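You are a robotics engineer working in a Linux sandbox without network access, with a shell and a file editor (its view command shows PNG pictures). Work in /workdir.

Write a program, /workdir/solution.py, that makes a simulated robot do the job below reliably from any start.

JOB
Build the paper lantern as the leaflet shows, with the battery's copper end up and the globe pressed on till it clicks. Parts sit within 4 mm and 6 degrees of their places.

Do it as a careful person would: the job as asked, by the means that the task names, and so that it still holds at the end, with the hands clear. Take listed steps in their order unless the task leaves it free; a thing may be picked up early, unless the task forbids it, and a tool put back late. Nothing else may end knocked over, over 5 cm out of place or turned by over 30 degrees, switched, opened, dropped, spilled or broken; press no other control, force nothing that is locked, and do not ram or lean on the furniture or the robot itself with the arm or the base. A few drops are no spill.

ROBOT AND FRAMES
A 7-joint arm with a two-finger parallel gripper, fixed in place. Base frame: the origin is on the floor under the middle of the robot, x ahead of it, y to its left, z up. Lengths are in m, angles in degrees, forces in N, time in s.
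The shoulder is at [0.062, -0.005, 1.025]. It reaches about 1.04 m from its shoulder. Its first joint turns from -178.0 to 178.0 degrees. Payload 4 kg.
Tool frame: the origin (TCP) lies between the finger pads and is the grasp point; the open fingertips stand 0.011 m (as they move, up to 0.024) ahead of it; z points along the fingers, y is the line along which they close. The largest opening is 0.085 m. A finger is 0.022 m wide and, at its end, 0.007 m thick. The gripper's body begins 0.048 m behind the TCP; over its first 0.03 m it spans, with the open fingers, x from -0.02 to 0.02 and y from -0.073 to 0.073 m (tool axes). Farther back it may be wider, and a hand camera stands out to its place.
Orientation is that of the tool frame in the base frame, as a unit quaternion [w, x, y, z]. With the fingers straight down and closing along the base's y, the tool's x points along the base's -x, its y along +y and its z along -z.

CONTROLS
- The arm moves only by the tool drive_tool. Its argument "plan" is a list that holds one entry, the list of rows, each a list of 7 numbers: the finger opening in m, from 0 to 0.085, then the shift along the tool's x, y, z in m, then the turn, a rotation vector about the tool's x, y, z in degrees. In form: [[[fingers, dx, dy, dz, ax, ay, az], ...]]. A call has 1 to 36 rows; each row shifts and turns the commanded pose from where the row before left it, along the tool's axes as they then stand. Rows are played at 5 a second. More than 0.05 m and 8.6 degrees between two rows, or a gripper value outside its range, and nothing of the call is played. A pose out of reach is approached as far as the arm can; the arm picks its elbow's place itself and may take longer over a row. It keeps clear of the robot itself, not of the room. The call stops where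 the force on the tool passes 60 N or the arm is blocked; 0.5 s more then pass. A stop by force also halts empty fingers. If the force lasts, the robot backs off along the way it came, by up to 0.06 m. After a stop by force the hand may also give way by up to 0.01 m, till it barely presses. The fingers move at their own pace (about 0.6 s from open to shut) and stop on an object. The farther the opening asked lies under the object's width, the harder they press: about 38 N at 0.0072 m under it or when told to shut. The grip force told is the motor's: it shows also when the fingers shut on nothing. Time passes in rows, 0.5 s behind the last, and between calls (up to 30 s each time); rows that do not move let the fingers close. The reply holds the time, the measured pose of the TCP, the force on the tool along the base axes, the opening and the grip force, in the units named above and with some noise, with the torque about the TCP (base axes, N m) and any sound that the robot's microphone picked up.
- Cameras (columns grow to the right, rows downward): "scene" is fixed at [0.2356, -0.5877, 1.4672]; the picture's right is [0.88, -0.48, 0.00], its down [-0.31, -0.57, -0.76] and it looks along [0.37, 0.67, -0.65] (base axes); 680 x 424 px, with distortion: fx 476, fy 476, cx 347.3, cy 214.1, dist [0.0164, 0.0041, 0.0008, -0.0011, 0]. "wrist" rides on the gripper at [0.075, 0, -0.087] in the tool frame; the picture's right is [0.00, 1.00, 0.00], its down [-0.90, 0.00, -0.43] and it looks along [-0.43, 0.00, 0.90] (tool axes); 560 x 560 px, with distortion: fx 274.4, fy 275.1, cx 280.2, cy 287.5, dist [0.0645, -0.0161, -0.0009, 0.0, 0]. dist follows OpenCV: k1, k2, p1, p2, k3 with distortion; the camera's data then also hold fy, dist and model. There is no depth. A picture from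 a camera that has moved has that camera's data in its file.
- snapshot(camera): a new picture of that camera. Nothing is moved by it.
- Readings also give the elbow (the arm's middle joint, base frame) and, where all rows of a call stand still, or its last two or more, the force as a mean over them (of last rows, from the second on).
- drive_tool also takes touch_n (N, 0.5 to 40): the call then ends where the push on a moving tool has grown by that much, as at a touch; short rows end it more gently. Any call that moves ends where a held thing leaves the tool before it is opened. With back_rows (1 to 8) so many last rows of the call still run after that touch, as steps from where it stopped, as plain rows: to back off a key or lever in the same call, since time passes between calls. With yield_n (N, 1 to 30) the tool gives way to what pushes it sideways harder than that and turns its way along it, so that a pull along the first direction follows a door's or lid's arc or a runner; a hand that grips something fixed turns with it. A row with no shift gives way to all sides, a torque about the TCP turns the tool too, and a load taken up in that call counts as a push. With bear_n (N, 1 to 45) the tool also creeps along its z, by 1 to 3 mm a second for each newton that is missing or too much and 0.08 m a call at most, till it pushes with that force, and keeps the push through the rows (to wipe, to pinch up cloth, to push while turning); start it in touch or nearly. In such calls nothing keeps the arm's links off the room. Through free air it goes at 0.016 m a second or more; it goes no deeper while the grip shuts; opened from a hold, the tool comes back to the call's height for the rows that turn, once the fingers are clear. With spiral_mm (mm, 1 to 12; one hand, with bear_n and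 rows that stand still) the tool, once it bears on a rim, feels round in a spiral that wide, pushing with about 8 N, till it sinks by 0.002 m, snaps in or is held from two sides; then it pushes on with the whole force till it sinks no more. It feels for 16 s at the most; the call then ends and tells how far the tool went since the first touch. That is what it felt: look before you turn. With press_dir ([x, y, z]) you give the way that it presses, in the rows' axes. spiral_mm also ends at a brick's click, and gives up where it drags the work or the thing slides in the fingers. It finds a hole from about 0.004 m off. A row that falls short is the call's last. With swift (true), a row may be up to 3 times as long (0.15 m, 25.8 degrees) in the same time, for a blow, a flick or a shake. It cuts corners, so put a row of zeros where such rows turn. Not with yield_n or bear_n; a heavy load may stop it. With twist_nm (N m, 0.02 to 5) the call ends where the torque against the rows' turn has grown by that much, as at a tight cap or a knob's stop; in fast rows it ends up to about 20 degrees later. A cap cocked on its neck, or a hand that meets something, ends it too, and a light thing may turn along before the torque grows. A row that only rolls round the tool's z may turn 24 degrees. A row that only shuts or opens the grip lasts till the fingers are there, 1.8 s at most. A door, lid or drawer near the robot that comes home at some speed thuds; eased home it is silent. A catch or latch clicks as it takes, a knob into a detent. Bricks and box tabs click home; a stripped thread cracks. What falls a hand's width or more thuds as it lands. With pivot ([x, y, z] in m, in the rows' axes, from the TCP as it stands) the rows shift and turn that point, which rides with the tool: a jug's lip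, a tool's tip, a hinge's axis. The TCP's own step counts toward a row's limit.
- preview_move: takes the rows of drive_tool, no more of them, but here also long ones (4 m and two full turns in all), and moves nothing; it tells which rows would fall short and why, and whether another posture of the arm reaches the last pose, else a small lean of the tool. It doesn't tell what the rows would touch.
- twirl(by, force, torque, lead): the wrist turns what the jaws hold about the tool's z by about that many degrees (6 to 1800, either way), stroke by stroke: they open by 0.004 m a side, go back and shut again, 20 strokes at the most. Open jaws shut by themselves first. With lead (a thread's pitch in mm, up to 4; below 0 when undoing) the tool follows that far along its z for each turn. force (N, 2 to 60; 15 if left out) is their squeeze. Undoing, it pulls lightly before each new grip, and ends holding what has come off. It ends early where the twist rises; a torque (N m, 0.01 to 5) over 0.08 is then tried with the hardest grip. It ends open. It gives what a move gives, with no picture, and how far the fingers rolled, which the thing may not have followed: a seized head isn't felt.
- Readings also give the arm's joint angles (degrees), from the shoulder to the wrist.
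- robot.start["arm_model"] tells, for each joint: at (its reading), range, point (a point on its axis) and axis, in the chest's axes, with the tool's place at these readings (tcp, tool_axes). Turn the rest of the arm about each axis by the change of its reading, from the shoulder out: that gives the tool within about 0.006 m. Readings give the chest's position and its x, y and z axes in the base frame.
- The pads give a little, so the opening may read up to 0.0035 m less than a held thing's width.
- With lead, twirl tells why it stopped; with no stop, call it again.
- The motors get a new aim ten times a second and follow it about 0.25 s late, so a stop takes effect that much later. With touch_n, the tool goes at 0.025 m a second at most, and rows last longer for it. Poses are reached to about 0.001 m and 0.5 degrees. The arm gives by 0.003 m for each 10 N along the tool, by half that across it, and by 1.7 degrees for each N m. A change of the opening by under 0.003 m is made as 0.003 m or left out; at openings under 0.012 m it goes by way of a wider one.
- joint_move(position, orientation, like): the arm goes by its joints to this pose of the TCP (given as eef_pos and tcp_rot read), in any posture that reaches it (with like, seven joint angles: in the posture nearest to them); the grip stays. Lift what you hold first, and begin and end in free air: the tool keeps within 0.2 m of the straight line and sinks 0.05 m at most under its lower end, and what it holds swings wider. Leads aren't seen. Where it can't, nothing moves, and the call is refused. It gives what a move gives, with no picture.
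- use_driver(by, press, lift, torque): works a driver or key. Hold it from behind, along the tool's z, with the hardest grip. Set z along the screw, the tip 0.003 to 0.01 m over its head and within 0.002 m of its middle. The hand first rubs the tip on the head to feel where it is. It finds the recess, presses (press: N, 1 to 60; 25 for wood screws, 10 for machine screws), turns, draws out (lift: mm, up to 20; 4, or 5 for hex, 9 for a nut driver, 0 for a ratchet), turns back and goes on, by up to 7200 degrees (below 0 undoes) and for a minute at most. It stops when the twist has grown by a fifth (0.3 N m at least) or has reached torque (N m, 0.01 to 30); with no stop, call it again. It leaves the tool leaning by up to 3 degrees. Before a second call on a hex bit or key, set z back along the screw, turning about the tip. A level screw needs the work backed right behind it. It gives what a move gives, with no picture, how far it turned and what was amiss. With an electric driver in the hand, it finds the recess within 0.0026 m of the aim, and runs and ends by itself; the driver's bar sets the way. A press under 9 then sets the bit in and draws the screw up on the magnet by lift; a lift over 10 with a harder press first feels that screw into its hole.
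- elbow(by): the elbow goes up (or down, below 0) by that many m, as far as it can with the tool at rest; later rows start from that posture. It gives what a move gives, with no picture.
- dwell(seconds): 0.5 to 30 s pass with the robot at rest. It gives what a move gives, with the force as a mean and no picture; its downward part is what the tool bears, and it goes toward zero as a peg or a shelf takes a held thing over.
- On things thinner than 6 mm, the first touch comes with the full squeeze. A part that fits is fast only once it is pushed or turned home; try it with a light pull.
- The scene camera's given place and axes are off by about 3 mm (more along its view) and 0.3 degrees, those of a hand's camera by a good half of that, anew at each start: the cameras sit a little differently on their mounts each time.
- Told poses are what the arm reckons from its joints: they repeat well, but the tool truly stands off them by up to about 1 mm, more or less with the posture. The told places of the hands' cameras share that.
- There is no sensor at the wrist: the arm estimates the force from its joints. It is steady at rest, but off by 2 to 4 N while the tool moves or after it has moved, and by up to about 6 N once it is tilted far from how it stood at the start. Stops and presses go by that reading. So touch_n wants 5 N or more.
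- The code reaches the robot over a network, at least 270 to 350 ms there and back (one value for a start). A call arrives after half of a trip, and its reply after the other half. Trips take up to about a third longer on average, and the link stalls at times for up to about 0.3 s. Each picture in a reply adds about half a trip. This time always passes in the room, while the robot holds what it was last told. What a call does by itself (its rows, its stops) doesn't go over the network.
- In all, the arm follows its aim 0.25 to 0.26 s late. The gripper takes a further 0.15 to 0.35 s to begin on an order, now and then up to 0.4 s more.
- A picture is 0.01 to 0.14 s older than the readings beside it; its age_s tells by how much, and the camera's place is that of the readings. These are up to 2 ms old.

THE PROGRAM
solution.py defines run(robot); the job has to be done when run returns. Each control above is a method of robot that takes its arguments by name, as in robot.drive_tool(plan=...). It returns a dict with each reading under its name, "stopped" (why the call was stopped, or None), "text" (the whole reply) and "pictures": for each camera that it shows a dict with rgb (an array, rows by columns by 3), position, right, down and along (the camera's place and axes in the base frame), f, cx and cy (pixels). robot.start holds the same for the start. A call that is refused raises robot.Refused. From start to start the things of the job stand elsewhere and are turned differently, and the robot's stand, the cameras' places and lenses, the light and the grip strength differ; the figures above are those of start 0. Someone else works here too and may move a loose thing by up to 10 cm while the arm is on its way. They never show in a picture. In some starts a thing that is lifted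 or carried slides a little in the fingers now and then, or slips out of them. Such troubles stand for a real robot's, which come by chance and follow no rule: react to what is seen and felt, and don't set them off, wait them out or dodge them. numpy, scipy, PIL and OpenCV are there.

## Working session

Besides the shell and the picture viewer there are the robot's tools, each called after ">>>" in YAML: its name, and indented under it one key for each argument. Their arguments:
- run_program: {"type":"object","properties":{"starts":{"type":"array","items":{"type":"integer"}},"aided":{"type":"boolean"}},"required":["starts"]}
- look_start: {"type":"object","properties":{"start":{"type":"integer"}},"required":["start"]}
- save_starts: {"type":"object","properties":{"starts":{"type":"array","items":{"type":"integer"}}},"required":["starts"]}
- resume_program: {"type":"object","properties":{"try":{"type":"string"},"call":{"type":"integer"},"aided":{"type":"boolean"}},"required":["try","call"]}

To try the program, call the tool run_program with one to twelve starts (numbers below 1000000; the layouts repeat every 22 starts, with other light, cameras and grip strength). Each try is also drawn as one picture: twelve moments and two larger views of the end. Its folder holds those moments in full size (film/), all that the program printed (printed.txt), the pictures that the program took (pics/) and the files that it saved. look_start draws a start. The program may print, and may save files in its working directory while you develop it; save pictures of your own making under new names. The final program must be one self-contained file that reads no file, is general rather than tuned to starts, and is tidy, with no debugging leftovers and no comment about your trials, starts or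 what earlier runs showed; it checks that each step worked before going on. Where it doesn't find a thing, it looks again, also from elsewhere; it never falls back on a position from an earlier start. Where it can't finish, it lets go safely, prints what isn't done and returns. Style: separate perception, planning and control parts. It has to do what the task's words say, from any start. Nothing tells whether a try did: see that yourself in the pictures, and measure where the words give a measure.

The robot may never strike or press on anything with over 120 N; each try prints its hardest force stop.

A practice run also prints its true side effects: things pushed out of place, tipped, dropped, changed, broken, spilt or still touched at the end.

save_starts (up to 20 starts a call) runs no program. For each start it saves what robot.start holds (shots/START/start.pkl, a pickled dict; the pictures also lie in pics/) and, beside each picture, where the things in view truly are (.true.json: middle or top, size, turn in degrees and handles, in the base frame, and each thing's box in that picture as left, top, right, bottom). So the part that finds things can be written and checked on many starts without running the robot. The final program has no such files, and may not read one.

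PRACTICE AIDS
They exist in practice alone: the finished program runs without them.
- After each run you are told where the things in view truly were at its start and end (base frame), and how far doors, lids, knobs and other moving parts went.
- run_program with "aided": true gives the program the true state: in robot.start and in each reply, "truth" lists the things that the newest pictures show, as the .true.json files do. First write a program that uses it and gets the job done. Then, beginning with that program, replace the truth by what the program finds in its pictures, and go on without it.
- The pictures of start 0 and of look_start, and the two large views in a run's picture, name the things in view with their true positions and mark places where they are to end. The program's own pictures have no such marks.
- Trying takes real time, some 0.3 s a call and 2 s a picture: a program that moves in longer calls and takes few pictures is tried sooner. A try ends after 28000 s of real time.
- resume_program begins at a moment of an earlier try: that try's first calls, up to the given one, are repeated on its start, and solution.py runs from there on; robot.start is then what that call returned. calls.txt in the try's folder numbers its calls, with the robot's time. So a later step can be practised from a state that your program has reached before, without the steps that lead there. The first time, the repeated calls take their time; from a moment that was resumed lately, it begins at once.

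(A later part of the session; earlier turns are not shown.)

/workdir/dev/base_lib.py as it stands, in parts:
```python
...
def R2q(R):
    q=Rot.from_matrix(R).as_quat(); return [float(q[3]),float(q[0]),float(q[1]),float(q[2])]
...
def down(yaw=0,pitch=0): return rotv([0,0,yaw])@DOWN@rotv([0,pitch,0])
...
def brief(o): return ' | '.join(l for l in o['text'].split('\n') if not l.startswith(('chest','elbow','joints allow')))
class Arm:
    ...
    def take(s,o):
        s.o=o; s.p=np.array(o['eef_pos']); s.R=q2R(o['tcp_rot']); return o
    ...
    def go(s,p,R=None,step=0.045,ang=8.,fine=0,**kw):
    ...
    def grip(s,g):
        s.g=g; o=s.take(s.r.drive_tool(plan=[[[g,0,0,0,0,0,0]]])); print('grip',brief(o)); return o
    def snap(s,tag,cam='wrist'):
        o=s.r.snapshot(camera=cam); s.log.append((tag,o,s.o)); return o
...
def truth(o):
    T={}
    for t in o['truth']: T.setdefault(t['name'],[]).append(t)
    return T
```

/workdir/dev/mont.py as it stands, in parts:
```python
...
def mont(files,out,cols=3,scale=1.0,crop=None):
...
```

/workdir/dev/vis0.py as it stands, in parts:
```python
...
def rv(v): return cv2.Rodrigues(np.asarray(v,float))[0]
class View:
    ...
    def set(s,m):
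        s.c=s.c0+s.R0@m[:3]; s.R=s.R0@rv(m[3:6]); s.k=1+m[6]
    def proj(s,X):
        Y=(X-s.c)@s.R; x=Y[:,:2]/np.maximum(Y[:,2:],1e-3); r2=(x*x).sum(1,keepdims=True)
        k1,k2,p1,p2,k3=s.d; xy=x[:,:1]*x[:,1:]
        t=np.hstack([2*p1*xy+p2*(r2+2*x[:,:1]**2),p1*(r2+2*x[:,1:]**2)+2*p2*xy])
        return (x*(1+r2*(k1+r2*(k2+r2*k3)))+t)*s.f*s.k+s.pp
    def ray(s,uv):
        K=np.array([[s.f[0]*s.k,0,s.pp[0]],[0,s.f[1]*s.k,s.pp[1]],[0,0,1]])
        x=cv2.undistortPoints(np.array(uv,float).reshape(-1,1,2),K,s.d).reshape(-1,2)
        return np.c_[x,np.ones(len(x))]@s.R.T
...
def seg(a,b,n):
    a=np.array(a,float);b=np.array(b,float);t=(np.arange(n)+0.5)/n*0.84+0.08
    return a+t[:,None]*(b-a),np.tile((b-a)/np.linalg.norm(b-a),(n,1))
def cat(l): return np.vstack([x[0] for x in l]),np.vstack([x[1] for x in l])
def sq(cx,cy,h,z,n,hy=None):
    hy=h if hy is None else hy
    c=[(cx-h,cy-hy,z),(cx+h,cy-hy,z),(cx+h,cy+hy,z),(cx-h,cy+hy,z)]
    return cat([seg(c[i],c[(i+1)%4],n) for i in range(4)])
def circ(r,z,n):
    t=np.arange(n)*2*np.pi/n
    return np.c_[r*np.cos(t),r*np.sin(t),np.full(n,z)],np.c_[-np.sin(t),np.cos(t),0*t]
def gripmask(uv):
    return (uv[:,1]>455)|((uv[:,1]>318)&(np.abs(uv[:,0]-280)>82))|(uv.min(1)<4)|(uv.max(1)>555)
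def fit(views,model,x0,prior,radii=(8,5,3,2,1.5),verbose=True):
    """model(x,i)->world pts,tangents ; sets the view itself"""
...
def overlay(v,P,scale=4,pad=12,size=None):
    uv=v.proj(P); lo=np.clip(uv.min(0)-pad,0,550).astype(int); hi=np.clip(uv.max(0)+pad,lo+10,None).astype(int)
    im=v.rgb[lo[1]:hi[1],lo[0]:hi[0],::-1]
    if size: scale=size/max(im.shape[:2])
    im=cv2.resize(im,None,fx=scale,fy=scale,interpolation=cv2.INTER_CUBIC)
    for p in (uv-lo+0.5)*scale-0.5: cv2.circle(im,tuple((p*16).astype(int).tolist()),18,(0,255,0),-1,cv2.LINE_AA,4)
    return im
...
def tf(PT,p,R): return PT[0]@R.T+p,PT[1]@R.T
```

View /tmp/a.png

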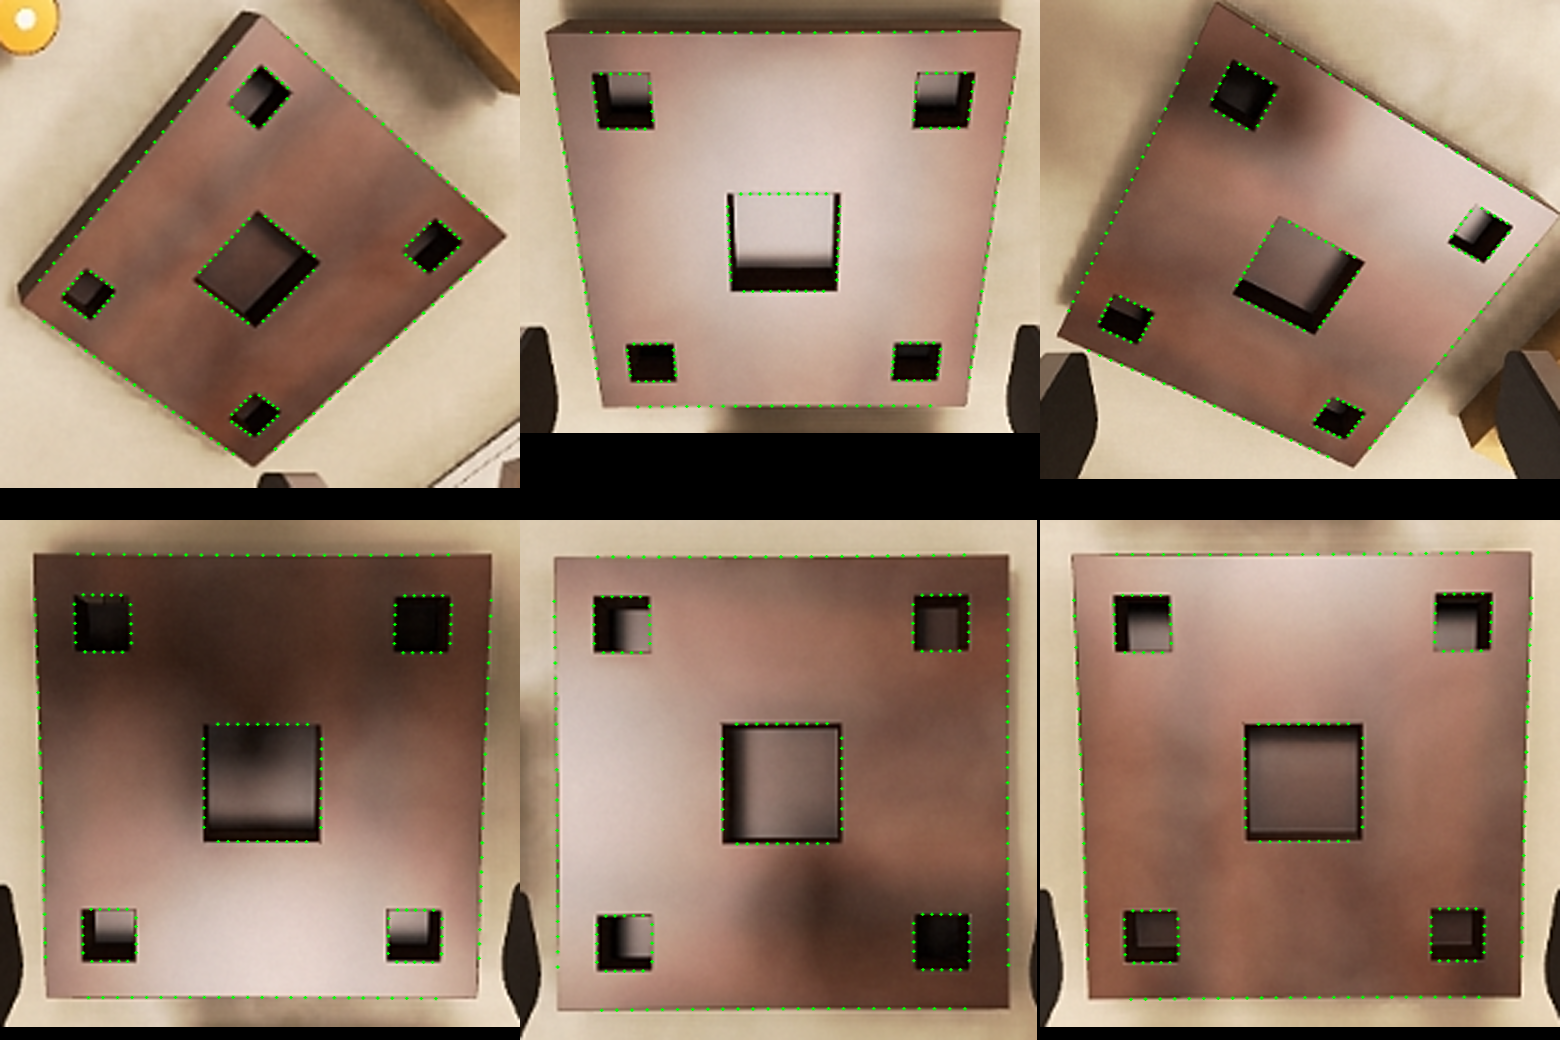

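```bash
cd /workdir; cat > dev/fit2.py <<'EOF'
import sys; sys.path.insert(0,'/workdir/dev')
from vis0 import *; from mont import mont
np.set_printoptions(precision=2,suppress=True,linewidth=200)
log=pickle.load(open('runs/004_start1/log.pkl','rb'))
V=[View(o['pictures']['wrist']) for t,o,r in log if 'wrist' in o['pictures']]
for v in V: v.set(np.load('/tmp/mount1.npy'))
def seen(c,r=0.03,dmax=0.33):
    out=[]
    for v in V[:20]:
        uv=v.proj(np.array([c])+r*np.array([[1,0,0],[-1,0,0],[0,1,0],[0,-1,0]]))
        if not gripmask(uv).any() and np.linalg.norm(v.c-c)<dmax: out.append(v)
    return out
def facing(PT,v,p,R):
    return PT
def sil(v,p,R,r,z0,z1,n):
    c=R.T@(v.c-p); d=np.hypot(*c[:2]); a=np.arctan2(c[1],c[0]); b=np.arccos(min(r/d,1))
    return cat([seg((r*np.cos(t),r*np.sin(t),z0),(r*np.cos(t),r*np.sin(t),z1),n) for t in (a-b,a+b)])
def arc(v,p,R,r,z,n,side=1,w=1.2):
    c=R.T@(v.c-p); t=np.arctan2(c[1],c[0])+np.linspace(-w,w,n)+(0 if side>0 else np.pi)
    return np.c_[r*np.cos(t),r*np.sin(t),np.full(n,z)],np.c_[-np.sin(t),np.cos(t),0*t]
ims=[]
# holder
vs=seen([0.554,-0.195,0.77]); print(len(vs))
def m(x,i):
    p=np.array([x[0],x[1],0.74]);R=rv([0,0,x[2]]);v=vs[i]
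    return tf(cat([circ(x[3],x[5],30),circ(x[4],x[5],30),sil(v,p,R,x[6],0.02,0.04,6),arc(v,p,R,x[6],x[7],10),sq(0,0,0.02,x[8],6)]),p,R)
x=fit(vs,m,[0.5535,-0.1945,np.radians(-16),0.0165,0.0135,0.051,0.019,0.043,0.014],np.array([.01,.01,.1]+[.003]*6),radii=(3,3,2,2,1.5)); print('holder',x*1000)
ims+=[overlay(v,m(x,i)[0],size=390) for i,v in enumerate(vs)][:4]
vs=seen([0.526,0.021,0.77],0.02); print(len(vs))
def m(x,i):
    p=np.array([x[0],x[1],0.74]);R=np.eye(3);v=vs[i]
    return tf(cat([circ(x[2],x[3],30),sil(v,p,R,x[2],0.002,0.04,6),arc(v,p,R,x[2],x[4],10),circ(x[5],x[6],10)]),p,R)
x=fit(vs,m,[0.526,0.021,0.013,0.0485,0.033,0.004,0.05],np.array([.01,.01]+[.003]*5),radii=(3,3,2,2,1.5)); print('battery',x*1000)
ims+=[overlay(v,m(x,i)[0],size=390) for i,v in enumerate(vs)][:4]
vs=seen([0.49,-0.066,0.77],0.035); print(len(vs))
def m(x,i):
    R=rv([0,0,x[3]])@rv([0,x[4],0]); p=x[:3]-R[:,2]*0.0315;v=vs[i]
    return tf(cat([arc(v,p,R,x[5],0,12),sil(v,p,R,x[5],0.002,0.022,8),arc(v,p,R,x[5],x[6],12)]),p,R)
x=fit(vs,m,[0.49,-0.066,0.763,np.radians(-128),np.radians(100),0.02,0.025],np.array([.01,.01,.01,.1,.1]+[.003]*2),radii=(6,4,3,3,2,2,1.5)); print('globe',x*1000,np.degrees(x[3:5]))
R=rv([0,0,x[3]])@rv([0,x[4],0]); p=x[:3]-R[:,2]*0.0315
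prof=[(0.02,0.025),(0.0225,0.034),(0.022,0.044),(0.017,0.055),(0.007,0.063)]
ims+=[overlay(v,np.vstack([m(x,i)[0],tf(cat([circ(0.0168,0,16)]+[sil(v,p,R,r,z,z+1e-4,1) for r,z in prof]),p,R)[0]]),size=390) for i,v in enumerate(vs)][:4]
vs=seen([0.712,-0.301,0.76],0.06); print(len(vs))
def m(x,i): return tf(cat([sq(0,0,0.074,0,20),sq(0,0,x[4],0,12)]),x[:3],rv([0,0,x[3]]))
x=fit(vs,m,[0.712,-0.301,0.76,np.radians(7),0.04],np.array([.01,.01,.01,.1,.003])); print('frame',x*1000)
ims+=[overlay(v,m(x,i)[0],size=390) for i,v in enumerate(vs)][:1]
vs=seen([0.479,-0.322,0.76],0.03); print(len(vs))
def m(x,i):
    p=np.array([x[0],x[1],0.74]);R=rv([0,0,x[2]]);v=vs[i]
    return tf(cat([sq(0,0,0.05,x[3],15),circ(x[4],x[5],20)]),p,R)
x=fit(vs,m,[0.479,-0.322,np.radians(7),0.011,0.011,0.031],np.array([.01,.01,.1,.005,.003,.003])); print('lid',x*1000)
ims+=[overlay(v,m(x,i)[0],size=390) for i,v in enumerate(vs)][:3]
mont(ims,'/tmp/a.png',4)
v=V[14]
for uv in [(51,113),(113,104),(75,181),(59,136),(76,135),(86,162),(73,162),(95,165),(116,162),(99,181),(120,177)]:
    d=v.ray([uv])[0]; print(uv,(v.c+d*(0.896-v.c[2])/d[2])*1000)
EOF
python3 dev/fit2.py
```

```text
5
n 490 median res 0.3603999901953977
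holder [ 553.14 -194.18 -285.32   16.44   13.29   51.79   19.63   45.38   18.27]
8
n 488 median res 0.36797395418266
battery [525.03  21.76  12.52  48.53  35.46   3.38  50.26]
8
n 127 median res 0.4794989478452951
globe [  493.9    -66.38   767.99 -2185.62  1758.8     18.98    23.74] [-125.23  100.77]
3
n 381 median res 0.24110702736818462
frame [ 711.32 -300.76  759.95  118.57   43.55]
1
n 86 median res 0.1657251577096155
lid [ 478.23 -321.36  125.15   11.97   11.09   29.39]
(51, 113) [653.33  15.76 896.  ]
(113, 104) [647.02   0.22 896.  ]
(75, 181) [638.81  23.64 896.  ]
(59, 136) [648.76  18.28 896.  ]
(76, 135) [646.75  14.13 896.  ]
(86, 162) [640.82  17.   896.  ]
(73, 162) [642.55  20.14 896.  ]
(95, 165) [639.07  15.41 896.  ]
(116, 162) [636.8   9.7 896. ]
(99, 181) [635.51  17.67 896.  ]
(120, 177) [633.39  11.62 896.  ]
```

View /tmp/a.png

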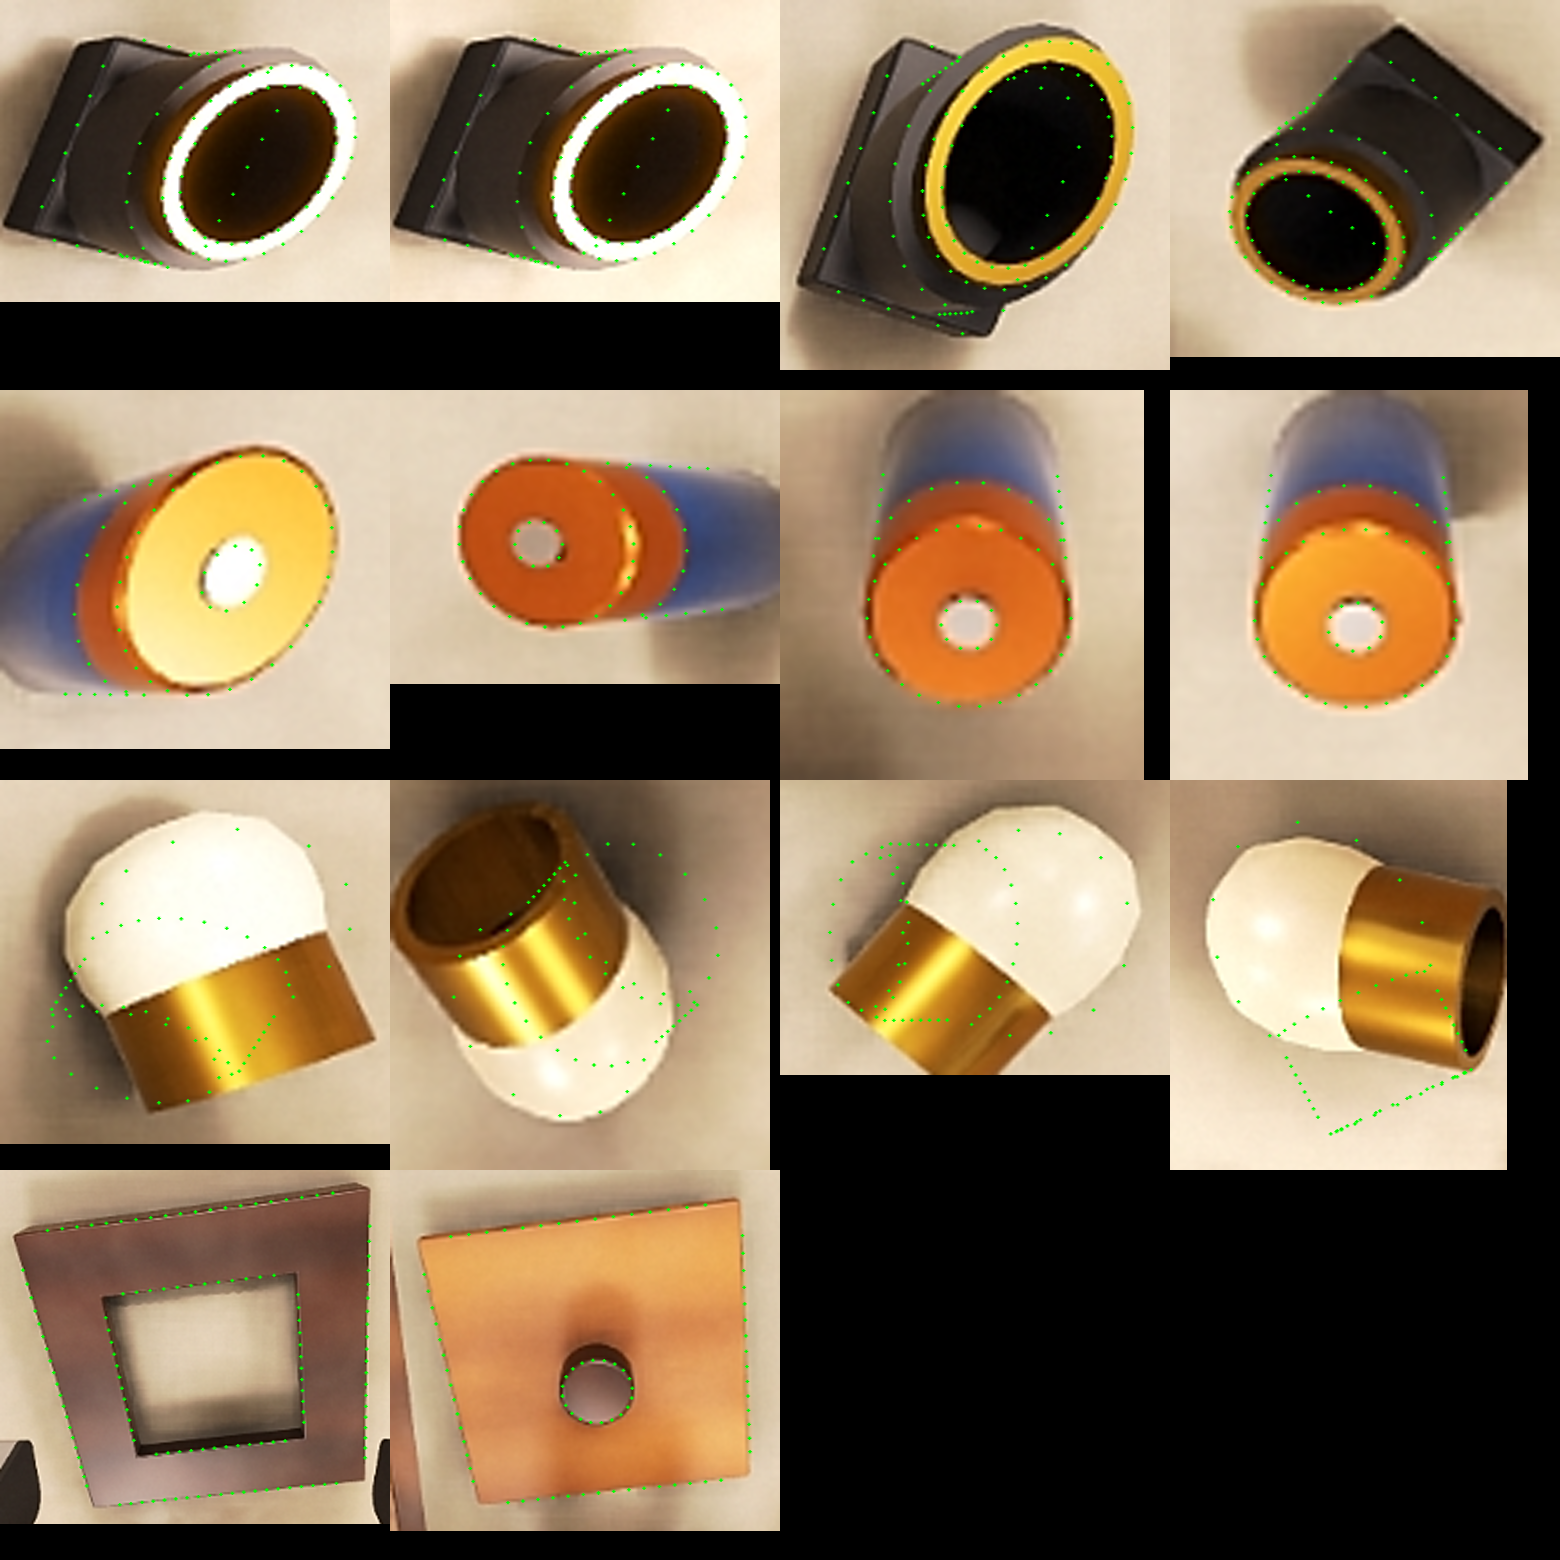

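```bash
cd /workdir; python3 - <<'EOF'
src=open('dev/fit2.py').read()
exec(src[:src.index('# holder')])
vs=seen([0.49,-0.066,0.77],0.035); print(len(vs))
def m(x,i):
    R=rv([0,0,x[3]])@rv([0,x[4],0]); p=x[:3]-R[:,2]*0.0315;v=vs[i]
    return tf(cat([arc(v,p,R,x[5],0,12),sil(v,p,R,x[5],0.002,0.022,8),arc(v,p,R,x[5],x[6],12)]),p,R)
x=fit(vs,m,[0.49,-0.066,0.763,np.radians(-65),np.radians(100),0.02,0.025],np.array([.01,.01,.01,.3,.1]+[.003]*2),radii=(8,6,4,3,3,2,2,1.5)); print('globe',x*1000,np.degrees(x[3:5]))
R=rv([0,0,x[3]])@rv([0,x[4],0]); p=x[:3]-R[:,2]*0.0315
prof=[(0.02,0.025),(0.0225,0.034),(0.022,0.044),(0.017,0.055),(0.007,0.063)]
ims=[overlay(v,np.vstack([m(x,i)[0],tf(cat([circ(0.0168,0,16)]+[circ(r,z,30) for r,z in prof[1:]]),p,R)[0]]),size=390) for i,v in enumerate(vs)][:8]
# post
for k,v in enumerate(V):
    uv=v.proj(np.array([[0.475,0.125,0.896]]))[0]
    if abs(uv[0]-85)<20 and abs(uv[1]-140)<20: break
print(k)
def post(g,d):
    h=0.009;c=[(-h,-h),(h,-h),(h,-g),(h-d,-g),(h-d,g),(h,g),(h,h),(g,h),(g,h-d),(-g,h-d),(-g,h),(-h,h)]
    return cat([seg((*c[i],0),(*c[(i+1)%12],0),5) for i in range(12)])
best=None
for yaw in (-172,):
    def m(x,i): return tf(post(x[4],x[5]),x[:3],rv([0,0,x[3]]))
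    x=fit([v],m,[0.4745,0.1255,0.896,np.radians(yaw),0.003,0.005],np.array([.01,.01,.01,.1,.002,.002]),radii=(6,4,3,2,2)); print(x*1000,np.degrees(x[3]))
    ims.append(overlay(v,m(x,0)[0],size=390))
mont(ims,'/tmp/a.png',4)
EOF
```

```text
8
n 319 median res 0.16206458235592489
globe [  489.59   -65.76   762.6  -1219.08  1741.61    20.25    26.02] [-69.85  99.79]
13
n 66 median res 0.12453117544617325
[  472.85   126.79   894.76 -3010.18     3.28     4.55] -172.4707492414377
```

View /tmp/a.png

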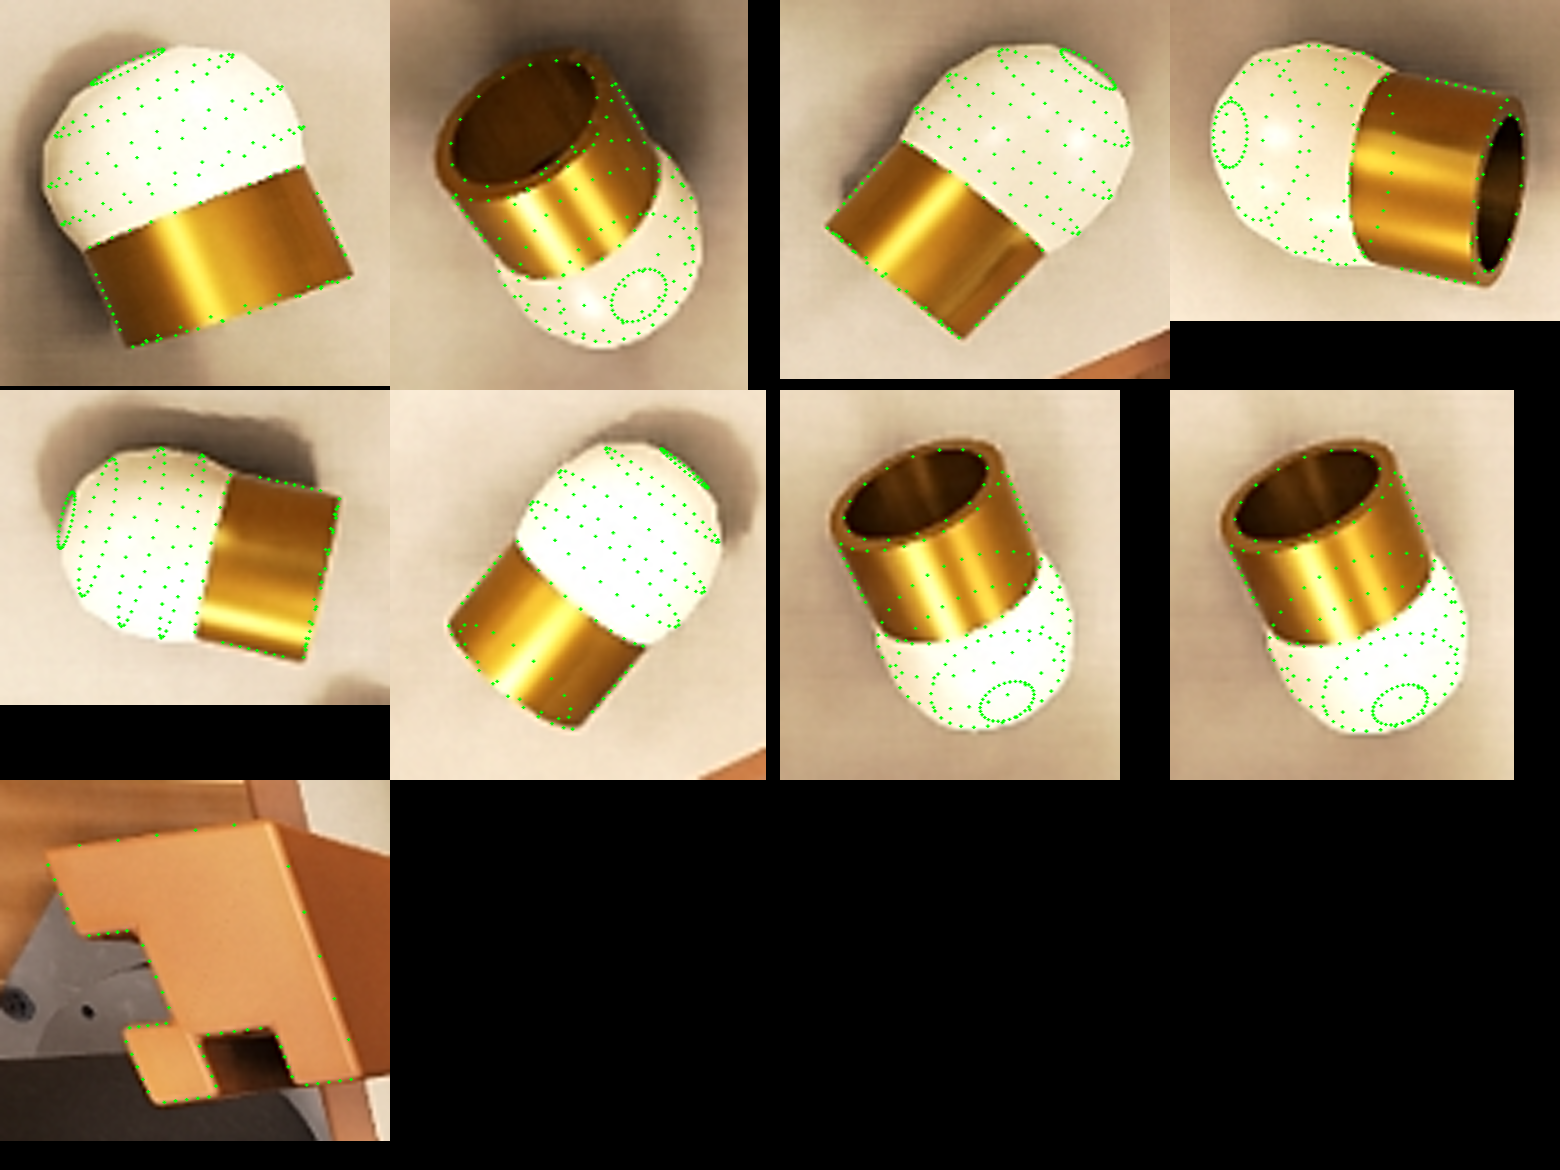

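```bash
cd /workdir; cat >> dev/base_lib.py <<'EOF'
SH=np.array([0.06,0,1.025]); L1,L2,L3=0.4208,0.3143,0.3095
def ik(p,R):
    w=np.array(p)-L3*R[:,2]-SH; d=np.linalg.norm(w)
    if d>L1+L2: return None
    j1=np.arctan2(w[1],w[0]); j4=np.arccos((d*d-L1*L1-L2*L2)/(2*L1*L2))
    j2=np.arctan2(np.hypot(w[0],w[1]),w[2])-np.arctan2(L2*np.sin(j4),L1+L2*np.cos(j4))
    F=Rot.from_euler('ZY',[j1,j2+j4]).as_matrix()
    a,b,c=Rot.from_matrix(F.T@R).as_euler('ZYZ',degrees=True)
    if abs(a)>110: a,b,c=a-180*np.sign(a),-b,c+180
    return [float(x) for x in (np.degrees(j1),np.degrees(j2),0,np.degrees(j4),-a,b,(180-c+180)%360-180)]
def jump(a,p,R):
    q=ik(p,R); t=a.o['t']; o=a.take(a.r.joint_move(position=[float(x) for x in p],orientation=R2q(R),like=q)); print('jump',np.round(q),'dt',round(o['t']-t,1),'err',np.round((a.p-p)*1000,1),brief(o)); return o
EOF
cat dev/base_lib.py > solution.py; cat >> solution.py <<'EOF'
def run(robot):
    a=Arm(robot)
    T=truth(robot.start)
    c=np.array(T['lantern base'][0]['centre'])
    for yaw in (180,90,-90,30):
        jump(a,[0.6,0.0,0.97],down(yaw,0))
        for k in range(2):
            w=robot.snapshot(camera='wrist')['pictures']['wrist']
            print(np.round(a.R.T@(w['position']-a.p)*1000,1),np.round(a.R.T@w['along'],4),w['position'])
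            a.take(robot.dwell(seconds=1)); print(a.p,a.o['tcp_rot'],np.round(a.R.T@(w['position']-a.p)*1000,1),np.round(a.R.T@w['along'],4))
    # lid
    t=T['lantern lid'][0]; c=np.array(t['centre']); R=down(t['yaw']+270)
    jump(a,[c[0],c[1],0.95],R); a.grip(0.05); a.go([c[0],c[1],0.778],R,fine=1); a.snap('lid'); a.grip(0.0); a.go([c[0],c[1],0.85],R); a.snap('lid')
    cam=robot.start['pictures']['scene']['position']
    def show(off):
        p=np.array([0.50,0.28,1.17]); d=cam-p; d/=np.linalg.norm(d); az=np.degrees(np.arctan2(d[1],d[0]))
        jump(a,[0.5,0.05,1.1],down(az+150,0))
        jump(a,p,down(az+150,100)); a.snap('under','scene'); a.snap('under')
        jump(a,[0.5,0.05,1.1],down(az+150,0))
    a.go([c[0],c[1],1.0],R)
    try: show(0)
    except robot.Refused as e: print(e)
    jump(a,[c[0],c[1],1.0],R); a.go([c[0],c[1],0.79],R); a.go([c[0],c[1],0.778],R,step=0.003); a.grip(0.05); a.go([c[0],c[1],0.95],R)
    t=T['top frame'][0]; c=np.array(t['centre']); R=down(t['yaw']+90); c=c+R[:,1]*0.0588
    jump(a,[c[0],c[1],0.95],R); a.go([c[0],c[1],0.767],R,fine=1); a.snap('frame'); a.grip(0.0); a.go([c[0],c[1],0.85],R); a.snap('frame');a.go([c[0],c[1],1.0],R)
    try: show(0)
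    except robot.Refused as e: print(e)
    a.snap('frame')
    jump(a,[c[0],c[1],1.0],R); a.go([c[0],c[1],0.78],R); a.go([c[0],c[1],0.767],R,step=0.003); a.grip(0.06); a.go([c[0],c[1],0.95],R)
    t=T['lantern base'][0]; c=np.array(t['centre']); R=down(90); c=c+R[:,1]*0.0494
    a.grip(0.075)
    jump(a,[c[0],c[1],0.95],R); a.go([c[0],c[1],0.79],R,fine=1); a.go([c[0],c[1],0.771],R,touch_n=8); a.snap('base'); a.grip(0.0); a.snap('base')
    a.go(a.p+[0,0,0.003]); a.go(a.p+[0.02,-0.08,0],down(130),step=0.01,ang=4); a.snap('base');a.go(a.p+[0,0,0.02]); a.snap('base');a.go(a.p+[0,0,-0.023],step=0.004); a.grip(0.075); a.go(a.p+[0,0,0.15])
    pickle.dump(a.log,open('log.pkl','wb'))
EOF
```

```text
(no output)
```

>>> run_program:
  starts: [1]
  aided: true

```text
start 1: the program ran to its end; ended at 152 s after 68 calls; force stops 0; side effects: none; picture: runs/005_start1/film.png
truly, at the start (base frame, m): lantern base middle [0.681, 0.0, 0.753], turned -90.0 degrees; lamp holder middle [0.554, -0.195, 0.765], turned -16.0 degrees; battery middle [0.526, 0.021, 0.765], turned -16.0 degrees; grooved post middle [0.457, 0.256, 0.821], turned 98.0 degrees; paper panel middle [0.665, 0.278, 0.811], turned -3.0 degrees; grooved post middle [0.463, 0.213, 0.821], turned -172.0 degrees; paper panel middle [0.663, 0.241, 0.811], turned -3.0 degrees; grooved post middle [0.469, 0.169, 0.821], turned 98.0 degrees; paper panel middle [0.661, 0.19, 0.811], turned -3.0 degrees; grooved post middle [0.475, 0.125, 0.821], turned -172.0 degrees; paper panel middle [0.659, 0.146, 0.811], turned -3.0 degrees; top frame middle [0.712, -0.301, 0.75], turned 7.0 degrees; lantern lid middle [0.479, -0.322, 0.755], turned -173.0 degrees; lamp globe middle [0.49, -0.066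, 0.763], turned -38.0 degrees; pink conditioner bottle middle [0.48, -0.445, 0.798], turned -96.0 degrees; post stand middle [0.466, 0.191, 0.754], turned -82.0 degrees
truly, at the end (base frame, m): lantern base middle [0.749, 0.027, 0.753], turned -93.0 degrees; lamp holder middle [0.554, -0.195, 0.765], turned -16.0 degrees; battery middle [0.526, 0.021, 0.765], turned -16.0 degrees; grooved post middle [0.457, 0.256, 0.821], turned 98.0 degrees; paper panel middle [0.665, 0.278, 0.811], turned -3.0 degrees; grooved post middle [0.463, 0.213, 0.821], turned -172.0 degrees; paper panel middle [0.663, 0.241, 0.811], turned -3.0 degrees; grooved post middle [0.469, 0.169, 0.821], turned 98.0 degrees; paper panel middle [0.661, 0.19, 0.811], turned -3.0 degrees; grooved post middle [0.475, 0.125, 0.821], turned -172.0 degrees; paper panel middle [0.659, 0.146, 0.811], turned -3.0 degrees; top frame middle [0.712, -0.302, 0.75], turned 7.0 degrees; lantern lid middle [0.478, -0.322, 0.755], turned -173.0 degrees; lamp globe middle [0.49, -0.066, 0.763], turned -38.0 degrees; lantern leaflet middle [0.955, -0.081, 0.873], turned -93.0 degrees; panel stand middle [0.662, 0.215, 0.753], turned -93.0 degrees
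0.19] [1.8, -3.3, -0.5] [-27.0, 57.3, 2.0, 31.3, -1.6, 91.5, -55.2] 0.06 None []
grip t: 131.4 | eef_pos: [0.6531, -0.3082, 0.9496] | tcp_rot: [0.001, 0.75, -0.661, 0.0] | force: [1.4, -1.9, 0.4] | mean force: [1.49, -2.1, 0.31] | moment: [0.3, 0.23, 0.09] | opening: 0.0752 | grasp_force: 0.0 | joint angles: [-27.1, 57.4, 2.0, 31.2, -1.6, 91.5, -54.7]
jump [  0.  40.   0.  66.  -0.  74. -90.] dt 2.7 err [0.3 0.3 0.4] t: 134.1 | eef_pos: [0.6319, 0.0003, 0.9504] | tcp_rot: [0.0, 0.708, -0.706, 0.0] | force: [-0.7, -1.9, -1.8] | moment: [0.31, -0.19, -0.04] | opening: 0.0752 | grasp_force: 0.1 | joint angles: [0.8, 39.8, 1.8, 66.4, -1.3, 73.8, -88.9]
go [0.6316 0.     0.79  ] err [-0.3 -0.1 -0.5] [ 0.16 -0.   -0.32] [-0.1, -1.7, 0.2] [0.4, 50.3, 1.2, 77.9, -1.3, 51.8, -89.2] 0.0752 None []
go [0.6316 0.     0.79  ] err [-0.1 -0.6  0.4] [ 0.16 -0.    0.16] [0.2, -2.0, 0.3] [0.3, 50.2, 1.1, 77.8, -1.2, 51.9, -88.7] 0.0752 None []
go [0.6316 0.     0.771 ] err [ 1.  -0.4  9.5] [-0.08 -0.57  0.16] [-1.3, -1.3, 2.3] [0.6, 50.9, 1.4, 78.6, -1.3, 49.8, -88.7] 0.0752 stopped in row 1: the force on the tool changed by as much as was asked; the commanded pose now lies on the row's line, as far along as the tool got []
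grip t: 140.9 | eef_pos: [0.6312, 0.0005, 0.7792] | tcp_rot: [0.002, 0.708, -0.707, 0.001] | force: [-0.6, -1.4, -0.7] | mean force: [-0.44, -1.38, 1.55] | moment: [0.15, -0.02, -0.05] | opening: 0.0 | grasp_force: 23.6 | joint angles: [0.8, 51.3, 1.5, 78.0, -1.3, 50.9, -88.9]
go [6.312e-01 5.000e-04 7.822e-01] err [ 0.4 -0.1  0.4] [0. 0. 0.] [-1.3, -1.4, -1.7] [0.8, 51.0, 1.5, 77.9, -1.3, 51.2, -88.9] 0.0 None []
go [ 0.6516 -0.0796  0.7826] err [-0.1  0.  -0.1] [-0.05 -0.1  -0.05] [-0.5, -0.2, 0.0] [-11.9, 54.3, -8.3, 71.2, 8.3, 54.9, -47.8] 0.0 None []
go [ 0.6515 -0.0796  0.8025] err [ 0.4 -0.2 -0.3] [-0.05 -0.1  -0.1 ] [0.0, -1.8, -0.5] [-11.9, 52.7, -8.4, 70.5, 8.0, 57.2, -47.7] 0.0 None []
go [ 0.6519 -0.0798  0.7792] err [-0.5 -0.3  0.6] [ 0.05  0.1  -0.  ] [0.1, -1.2, -0.1] [-11.8, 54.4, -8.0, 71.3, 8.1, 54.6, -47.7] 0.0 None []
grip t: 150.7 | eef_pos: [0.6517, -0.0796, 0.7808] | tcp_rot: [-0.001, 0.906, -0.424, 0.001] | force: [0.9, -0.8, 0.6] | mean force: [0.14, -1.66, 0.15] | moment: [0.23, 0.0, 0.1] | opening: 0.0756 | grasp_force: 0.8 | joint angles: [-11.8, 54.4, -8.1, 71.4, 8.0, 54.6, -47.7]
go [ 0.6517 -0.0796  0.9308] err [-0.7  0.3 -1. ] [-0.15 -0.06 -0.  ] [0.7, -1.3, -0.7] [-12.3, 44.7, -9.9, 61.7, 7.3, 73.9, -46.9] 0.0752 None []
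```

```bash
cd /workdir; cut -c1-300 runs/005_start1/printed.txt | head -48 | sed 's/tcp_rot[^|]*|//; s/moment[^|]*|//'; cd runs/005_start1/pics; ls *.png | tr '\n' ' '
```

```text
jump [ 0. 35.  0. 72. -0. 73.  0.] dt 8.0 err [-0.1  0.1  0.1] t: 8.0 | eef_pos: [0.5999, 0.0001, 0.9701] |  force: [1.0, -1.3, 0.6] |  opening: 0.0852 | grasp_force: 0.1 | joint angles: [0.0, 34.7, 0.0, 72.1, 0.1, 73.2, 0.2]
[ 74.2   0.3 -87.4] [-4.289e-01  7.000e-04  9.033e-01] [6.7430e-01 3.0000e-04 1.0574e+00]
[ 5.999e-01 -1.000e-04  9.702e-01] [0.002, 1.0, 0.002, -0.001] [ 74.2   0.2 -87.3] [-0.4289 -0.0011  0.9033]
[ 74.2   0.1 -87.3] [-0.4289 -0.0013  0.9034] [6.7430e-01 4.0000e-04 1.0574e+00]
[ 5.999e-01 -1.000e-04  9.702e-01] [0.002, 1.0, 0.002, -0.001] [ 74.2   0.1 -87.3] [-0.4289 -0.0013  0.9034]
jump [  0.  35.   0.  72.  -0.  73. -90.] dt 5.4 err [-0.3 -0.2 -0.2] t: 18.0 | eef_pos: [0.5997, -0.0002, 0.9698] |  force: [-0.4, -1.6, -0.1] |  opening: 0.0852 | grasp_force: 0.1 | joint angles: [1.2, 34.5, 2.5, 72.5, -1.6, 72.9,
[ 75.    0.9 -87.5] [-4.302e-01 -5.000e-04  9.028e-01] [ 0.5987 -0.0753  1.0572]
[ 5.998e-01 -3.000e-04  9.697e-01] [0.001, -0.707, 0.707, 0.0] [ 74.9   1.  -87.6] [-4.302e-01 -5.000e-04  9.028e-01]
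[ 75.    1.  -87.5] [-4.302e-01 -3.000e-04  9.028e-01] [ 0.5987 -0.0754  1.0571]
[ 5.998e-01 -3.000e-04  9.697e-01] [0.001, -0.707, 0.707, 0.0] [ 75.    1.  -87.5] [-4.302e-01 -3.000e-04  9.028e-01]
jump [ 0. 35.  0. 72. -0. 73. 90.] dt 10.0 err [-0.1 -0.2 -0.1] t: 32.5 | eef_pos: [0.5999, -0.0002, 0.9699] |  force: [-1.5, -1.9, 0.1] |  opening: 0.0852 | grasp_force: 0.0 | joint angles: [-1.5, 34.6, -2.6, 72.4, 1.7, 72.8, 88.7]
[ 75.3  -0.8 -87.4] [-4.287e-01 -3.000e-04  9.034e-01] [0.5989 0.0755 1.057 ]
[ 5.998e-01 -2.000e-04  9.699e-01] [0.003, 0.708, 0.706, 0.0] [ 75.3  -0.7 -87.4] [-4.287e-01 -3.000e-04  9.034e-01]
[ 75.3  -0.7 -87.4] [-4.287e-01 -4.000e-04  9.034e-01] [0.5989 0.0755 1.057 ]
[ 5.999e-01 -2.000e-04  9.699e-01] [0.003, 0.708, 0.706, 0.0] [ 75.3  -0.8 -87.4] [-4.287e-01 -4.000e-04  9.034e-01]
jump [   0.   35.    0.   72.   -0.   73. -150.] dt 12.9 err [-0.5 -0.3 -0.1] t: 49.9 | eef_pos: [0.5995, -0.0003, 0.9699] |  force: [0.4, -1.7, 1.0] |  opening: 0.0852 | grasp_force: 0.1 | joint angles: [1.3, 34.5, 2.5, 72.6, -1.4,
[ 75.6   0.5 -87.5] [-0.4304  0.      0.9026] [ 0.5337 -0.0377  1.0573]
[ 5.996e-01 -3.000e-04  9.698e-01] [0.001, -0.26, 0.966, -0.001] [ 75.6   0.5 -87.6] [-0.4304  0.      0.9026]
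[ 75.6   0.5 -87.6] [-0.4304  0.      0.9026] [ 0.5337 -0.0377  1.0573]
[ 5.996e-01 -3.000e-04  9.698e-01] [0.001, -0.26, 0.966, -0.001] [ 75.6   0.5 -87.6] [-0.4304  0.      0.9026]
jump [-38.  34.   0.  77.  -0.  69. -45.] dt 6.2 err [ 0.4 -0.1  0.4] t: 60.6 | eef_pos: [0.4794, -0.3221, 0.9504] |  force: [1.2, -0.5, 0.4] |  opening: 0.0852 | grasp_force: 0.1 | joint angles: [-37.2, 34.1, 0.9, 76.9, -0.7, 69.
grip t: 62.2 | eef_pos: [0.4794, -0.3221, 0.9502] |  force: [1.1, -0.4, 0.3] | mean force: [1.1, -0.45, 0.28] |  opening: 0.0504 | grasp_force: 0.1 | joint angles: [-37.2, 34.2, 0.9, 76.9, -0.6, 69.1, -44.9]
go [ 0.479 -0.322  0.778] err [ 0.1 -1.3 -0.3] [-0.16 -0.01 -0.11] [0.6, -2.6, 0.4] [-36.7, 47.1, 1.8, 88.3, -1.7, 44.6, -44.0] 0.05 None []
go [ 0.479 -0.322  0.778] err [0.3 0.7 0.1] [-0.08 -0.09  0.38] [0.0, -2.7, 0.2] [-36.6, 46.9, 1.7, 88.6, -1.6, 44.4, -43.7] 0.0504 None []
grip t: 67.2 | eef_pos: [0.4791, -0.3211, 0.7776] |  force: [-0.4, -1.9, 0.3] | mean force: [-0.37, -2.02, 0.33] |  opening: 0.024 | grasp_force: 32.6 | joint angles: [-36.6, 46.9, 1.7, 88.6, -1.6, 44.4, -43.7]
go [ 0.479 -0.322  0.85 ] err [-1.   0.6  1.2] [ 0.07  0.25 -0.11] [0.4, -3.1, 0.0] [-36.2, 40.5, 2.4, 85.3, -1.8, 54.4, -44.0] 0.024 None []
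go [ 0.479 -0.322  1.   ] err [-0.4 -0.8 -0.8] [-0.09  0.08  0.06] [0.4, -2.3, -1.4] [-36.8, 31.9, 1.7, 71.6, -0.8, 76.5, -44.6] 0.024 None []
jump [ 6. 18.  0. 75. -0. 87. 96.] dt 8.1 err [-0.1 -0.2 -0.1] t: 78.7 | eef_pos: [0.4999, 0.0498, 1.0999] |  force: [1.0, -1.4, 0.9] |  opening: 0.024 | grasp_force: 32.7 | joint angles: [4.7, 17.9, -2.3, 75.1, 0.7, 87.0, 95.6]
it found no way there; nothing moved
jump [-38.  32.   0.  71.  -0.  77. -45.] dt 8.3 err [ 0.  -0.5 -0.5] t: 87.0 | eef_pos: [0.479, -0.3225, 0.9995] |  force: [0.0, -3.3, 0.9] |  opening: 0.024 | grasp_force: 33.3 | joint angles: [-36.7, 32.0, 1.9, 71.3, -1.1, 76.8, 
go [ 0.479 -0.322  0.79 ] err [0.5 0.1 0.9] [ 0.01 -0.16 -0.03] [-1.4, -0.5, 0.2] [-37.0, 45.8, 1.2, 88.0, -1.3, 46.2, -44.3] 0.024 None []
go [ 0.479 -0.322  0.778] err [ 0.1  0.1 -0.3] [ 0.08  0.09 -0.03] [-0.1, -1.1, -0.6] [-37.0, 47.1, 1.3, 88.3, -1.4, 44.7, -44.2] 0.024 None []
grip t: 92.2 | eef_pos: [0.4789, -0.3218, 0.7777] |  force: [-0.5, -0.9, -1.1] | mean force: [-0.41, -0.98, -0.99] |  opening: 0.05 | grasp_force: 0.0 | joint angles: [-37.0, 47.1, 1.3, 88.4, -1.4, 44.7, -44.2]
go [ 0.479 -0.322  0.95 ] err [-0.2  1.2  0.5] [ 0.08  0.09 -0.03] [-1.4, -2.6, -0.9] [-36.1, 33.8, 2.7, 77.4, -1.7, 68.8, -44.1] 0.05 None []
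jump [-27.  57.   0.  31.  -0.  91. -56.] dt 3.0 err [-0.   0.3 -0.6] t: 97.0 | eef_pos: [0.6536, -0.3079, 0.9494] |  force: [-1.0, -2.7, 0.4] |  opening: 0.05 | grasp_force: 0.2 | joint angles: [-27.1, 57.6, 1.4, 30.8, -1.1, 91.7,
go [ 0.6536 -0.3082  0.767 ] err [ 0.9 -0.8  1.4] [-0.01  0.16 -0.11] [1.6, -3.2, 1.4] [-27.6, 65.1, -0.3, 48.2, 0.4, 66.8, -55.7] 0.05 None []
go [ 0.6536 -0.3082  0.767 ] err [-0.4  0.4 -0.6] [ 0.26 -0.23  0.38] [1.9, -1.8, -0.8] [-27.9, 64.8, -0.7, 49.4, 0.3, 65.7, -55.1] 0.05 None []
grip t: 101.7 | eef_pos: [0.6531, -0.3078, 0.766] |  force: [1.3, -1.8, -1.1] | mean force: [1.36, -1.79, -0.92] |  opening: 0.0312 | grasp_force: 33.0 | joint angles: [-27.9, 64.8, -0.6, 49.3, 0.3, 65.8, -55.1]
go [ 0.6536 -0.3082  0.85  ] err [-0.2  0.2 -0.5] [-0.09  0.08 -0.11] [0.5, -1.2, -0.7] [-27.4, 59.8, 0.2, 44.3, 0.0, 75.9, -55.6] 0.0308 None []
go [ 0.6536 -0.3082  1.    ] err [-0.5  1.  -0.3] [-0.17  0.15 -0.11] [-0.8, -1.5, -2.9] [-27.2, 59.2, 1.2, 18.1, -0.8, 102.8, -55.5] 0.0308 None []
jump [ 6. 18.  0. 75. -0. 87. 96.] dt 8.5 err [-0.3  0.   0.4] t: 113.6 | eef_pos: [0.4997, 0.05, 1.1004] |  force: [0.8, -0.8, -1.3] |  opening: 0.0308 | grasp_force: 33.3 | joint angles: [4.4, 17.9, -2.9, 74.9, 0.9, 87.2, 95.6]
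it found no way there; nothing moved
jump [-27.  60.   0.  17.   0. 103. -56.] dt 9.4 err [-0.1 -0.5 -0.1] t: 123.0 | eef_pos: [0.6535, -0.3087, 0.9999] |  force: [0.5, -1.3, -2.1] |  opening: 0.0308 | grasp_force: 33.0 | joint angles: [-27.1, 59.1, 3.3, 18.1, -3.0, 10
go [ 0.6536 -0.3082  0.78  ] err [-0.6  0.3 -0.1] [-0.08 -0.09  0.13] [0.0, -1.1, 0.0] [-27.3, 63.7, 0.8, 49.0, -0.8, 67.1, -54.9] 0.0308 None []
go [ 0.6536 -0.3082  0.767 ] err [0.3 0.2 2.1] [-0.01  0.16 -0.35] [0.4, -2.2, 4.0] [-27.1, 64.9, 1.0, 48.5, -0.9, 66.7, -55.3] 0.0308 None []
grip t: 128.2 | eef_pos: [0.654, -0.3082, 0.767] |  force: [0.0, -1.3, -0.3] | mean force: [0.3, -1.76, 1.3] |  opening: 0.06 | grasp_force: 0.1 | joint angles: [-27.1, 65.0, 1.0, 48.6, -0.9, 66.5, -55.3]
go [ 0.6536 -0.3082  0.95  ] err [-0.5  0.4  0.1] [-0.01  0.16 -0.19] [1.8, -3.3, -0.5] [-27.0, 57.3, 2.0, 31.3, -1.6, 91.5, -55.2] 0.06 None []
grip t: 131.4 | eef_pos: [0.6531, -0.3082, 0.9496] |  force: [1.4, -1.9, 0.4] | mean force: [1.49, -2.1, 0.31] |  opening: 0.0752 | grasp_force: 0.0 | joint angles: [-27.1, 57.4, 2.0, 31.2, -1.6, 91.5, -54.7]
000_scene.png 000_wrist.png 003_wrist.png 005_wrist.png 009_wrist.png 011_wrist.png 015_wrist.png 017_wrist.png 021_wrist.png 023_wrist.png 030_wrist.png 034_wrist.png 050_wrist.png 053_wrist.png 059_wrist.png 073_wrist.png 075_wrist.png 079_wrist.png 081_wrist.png 
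```

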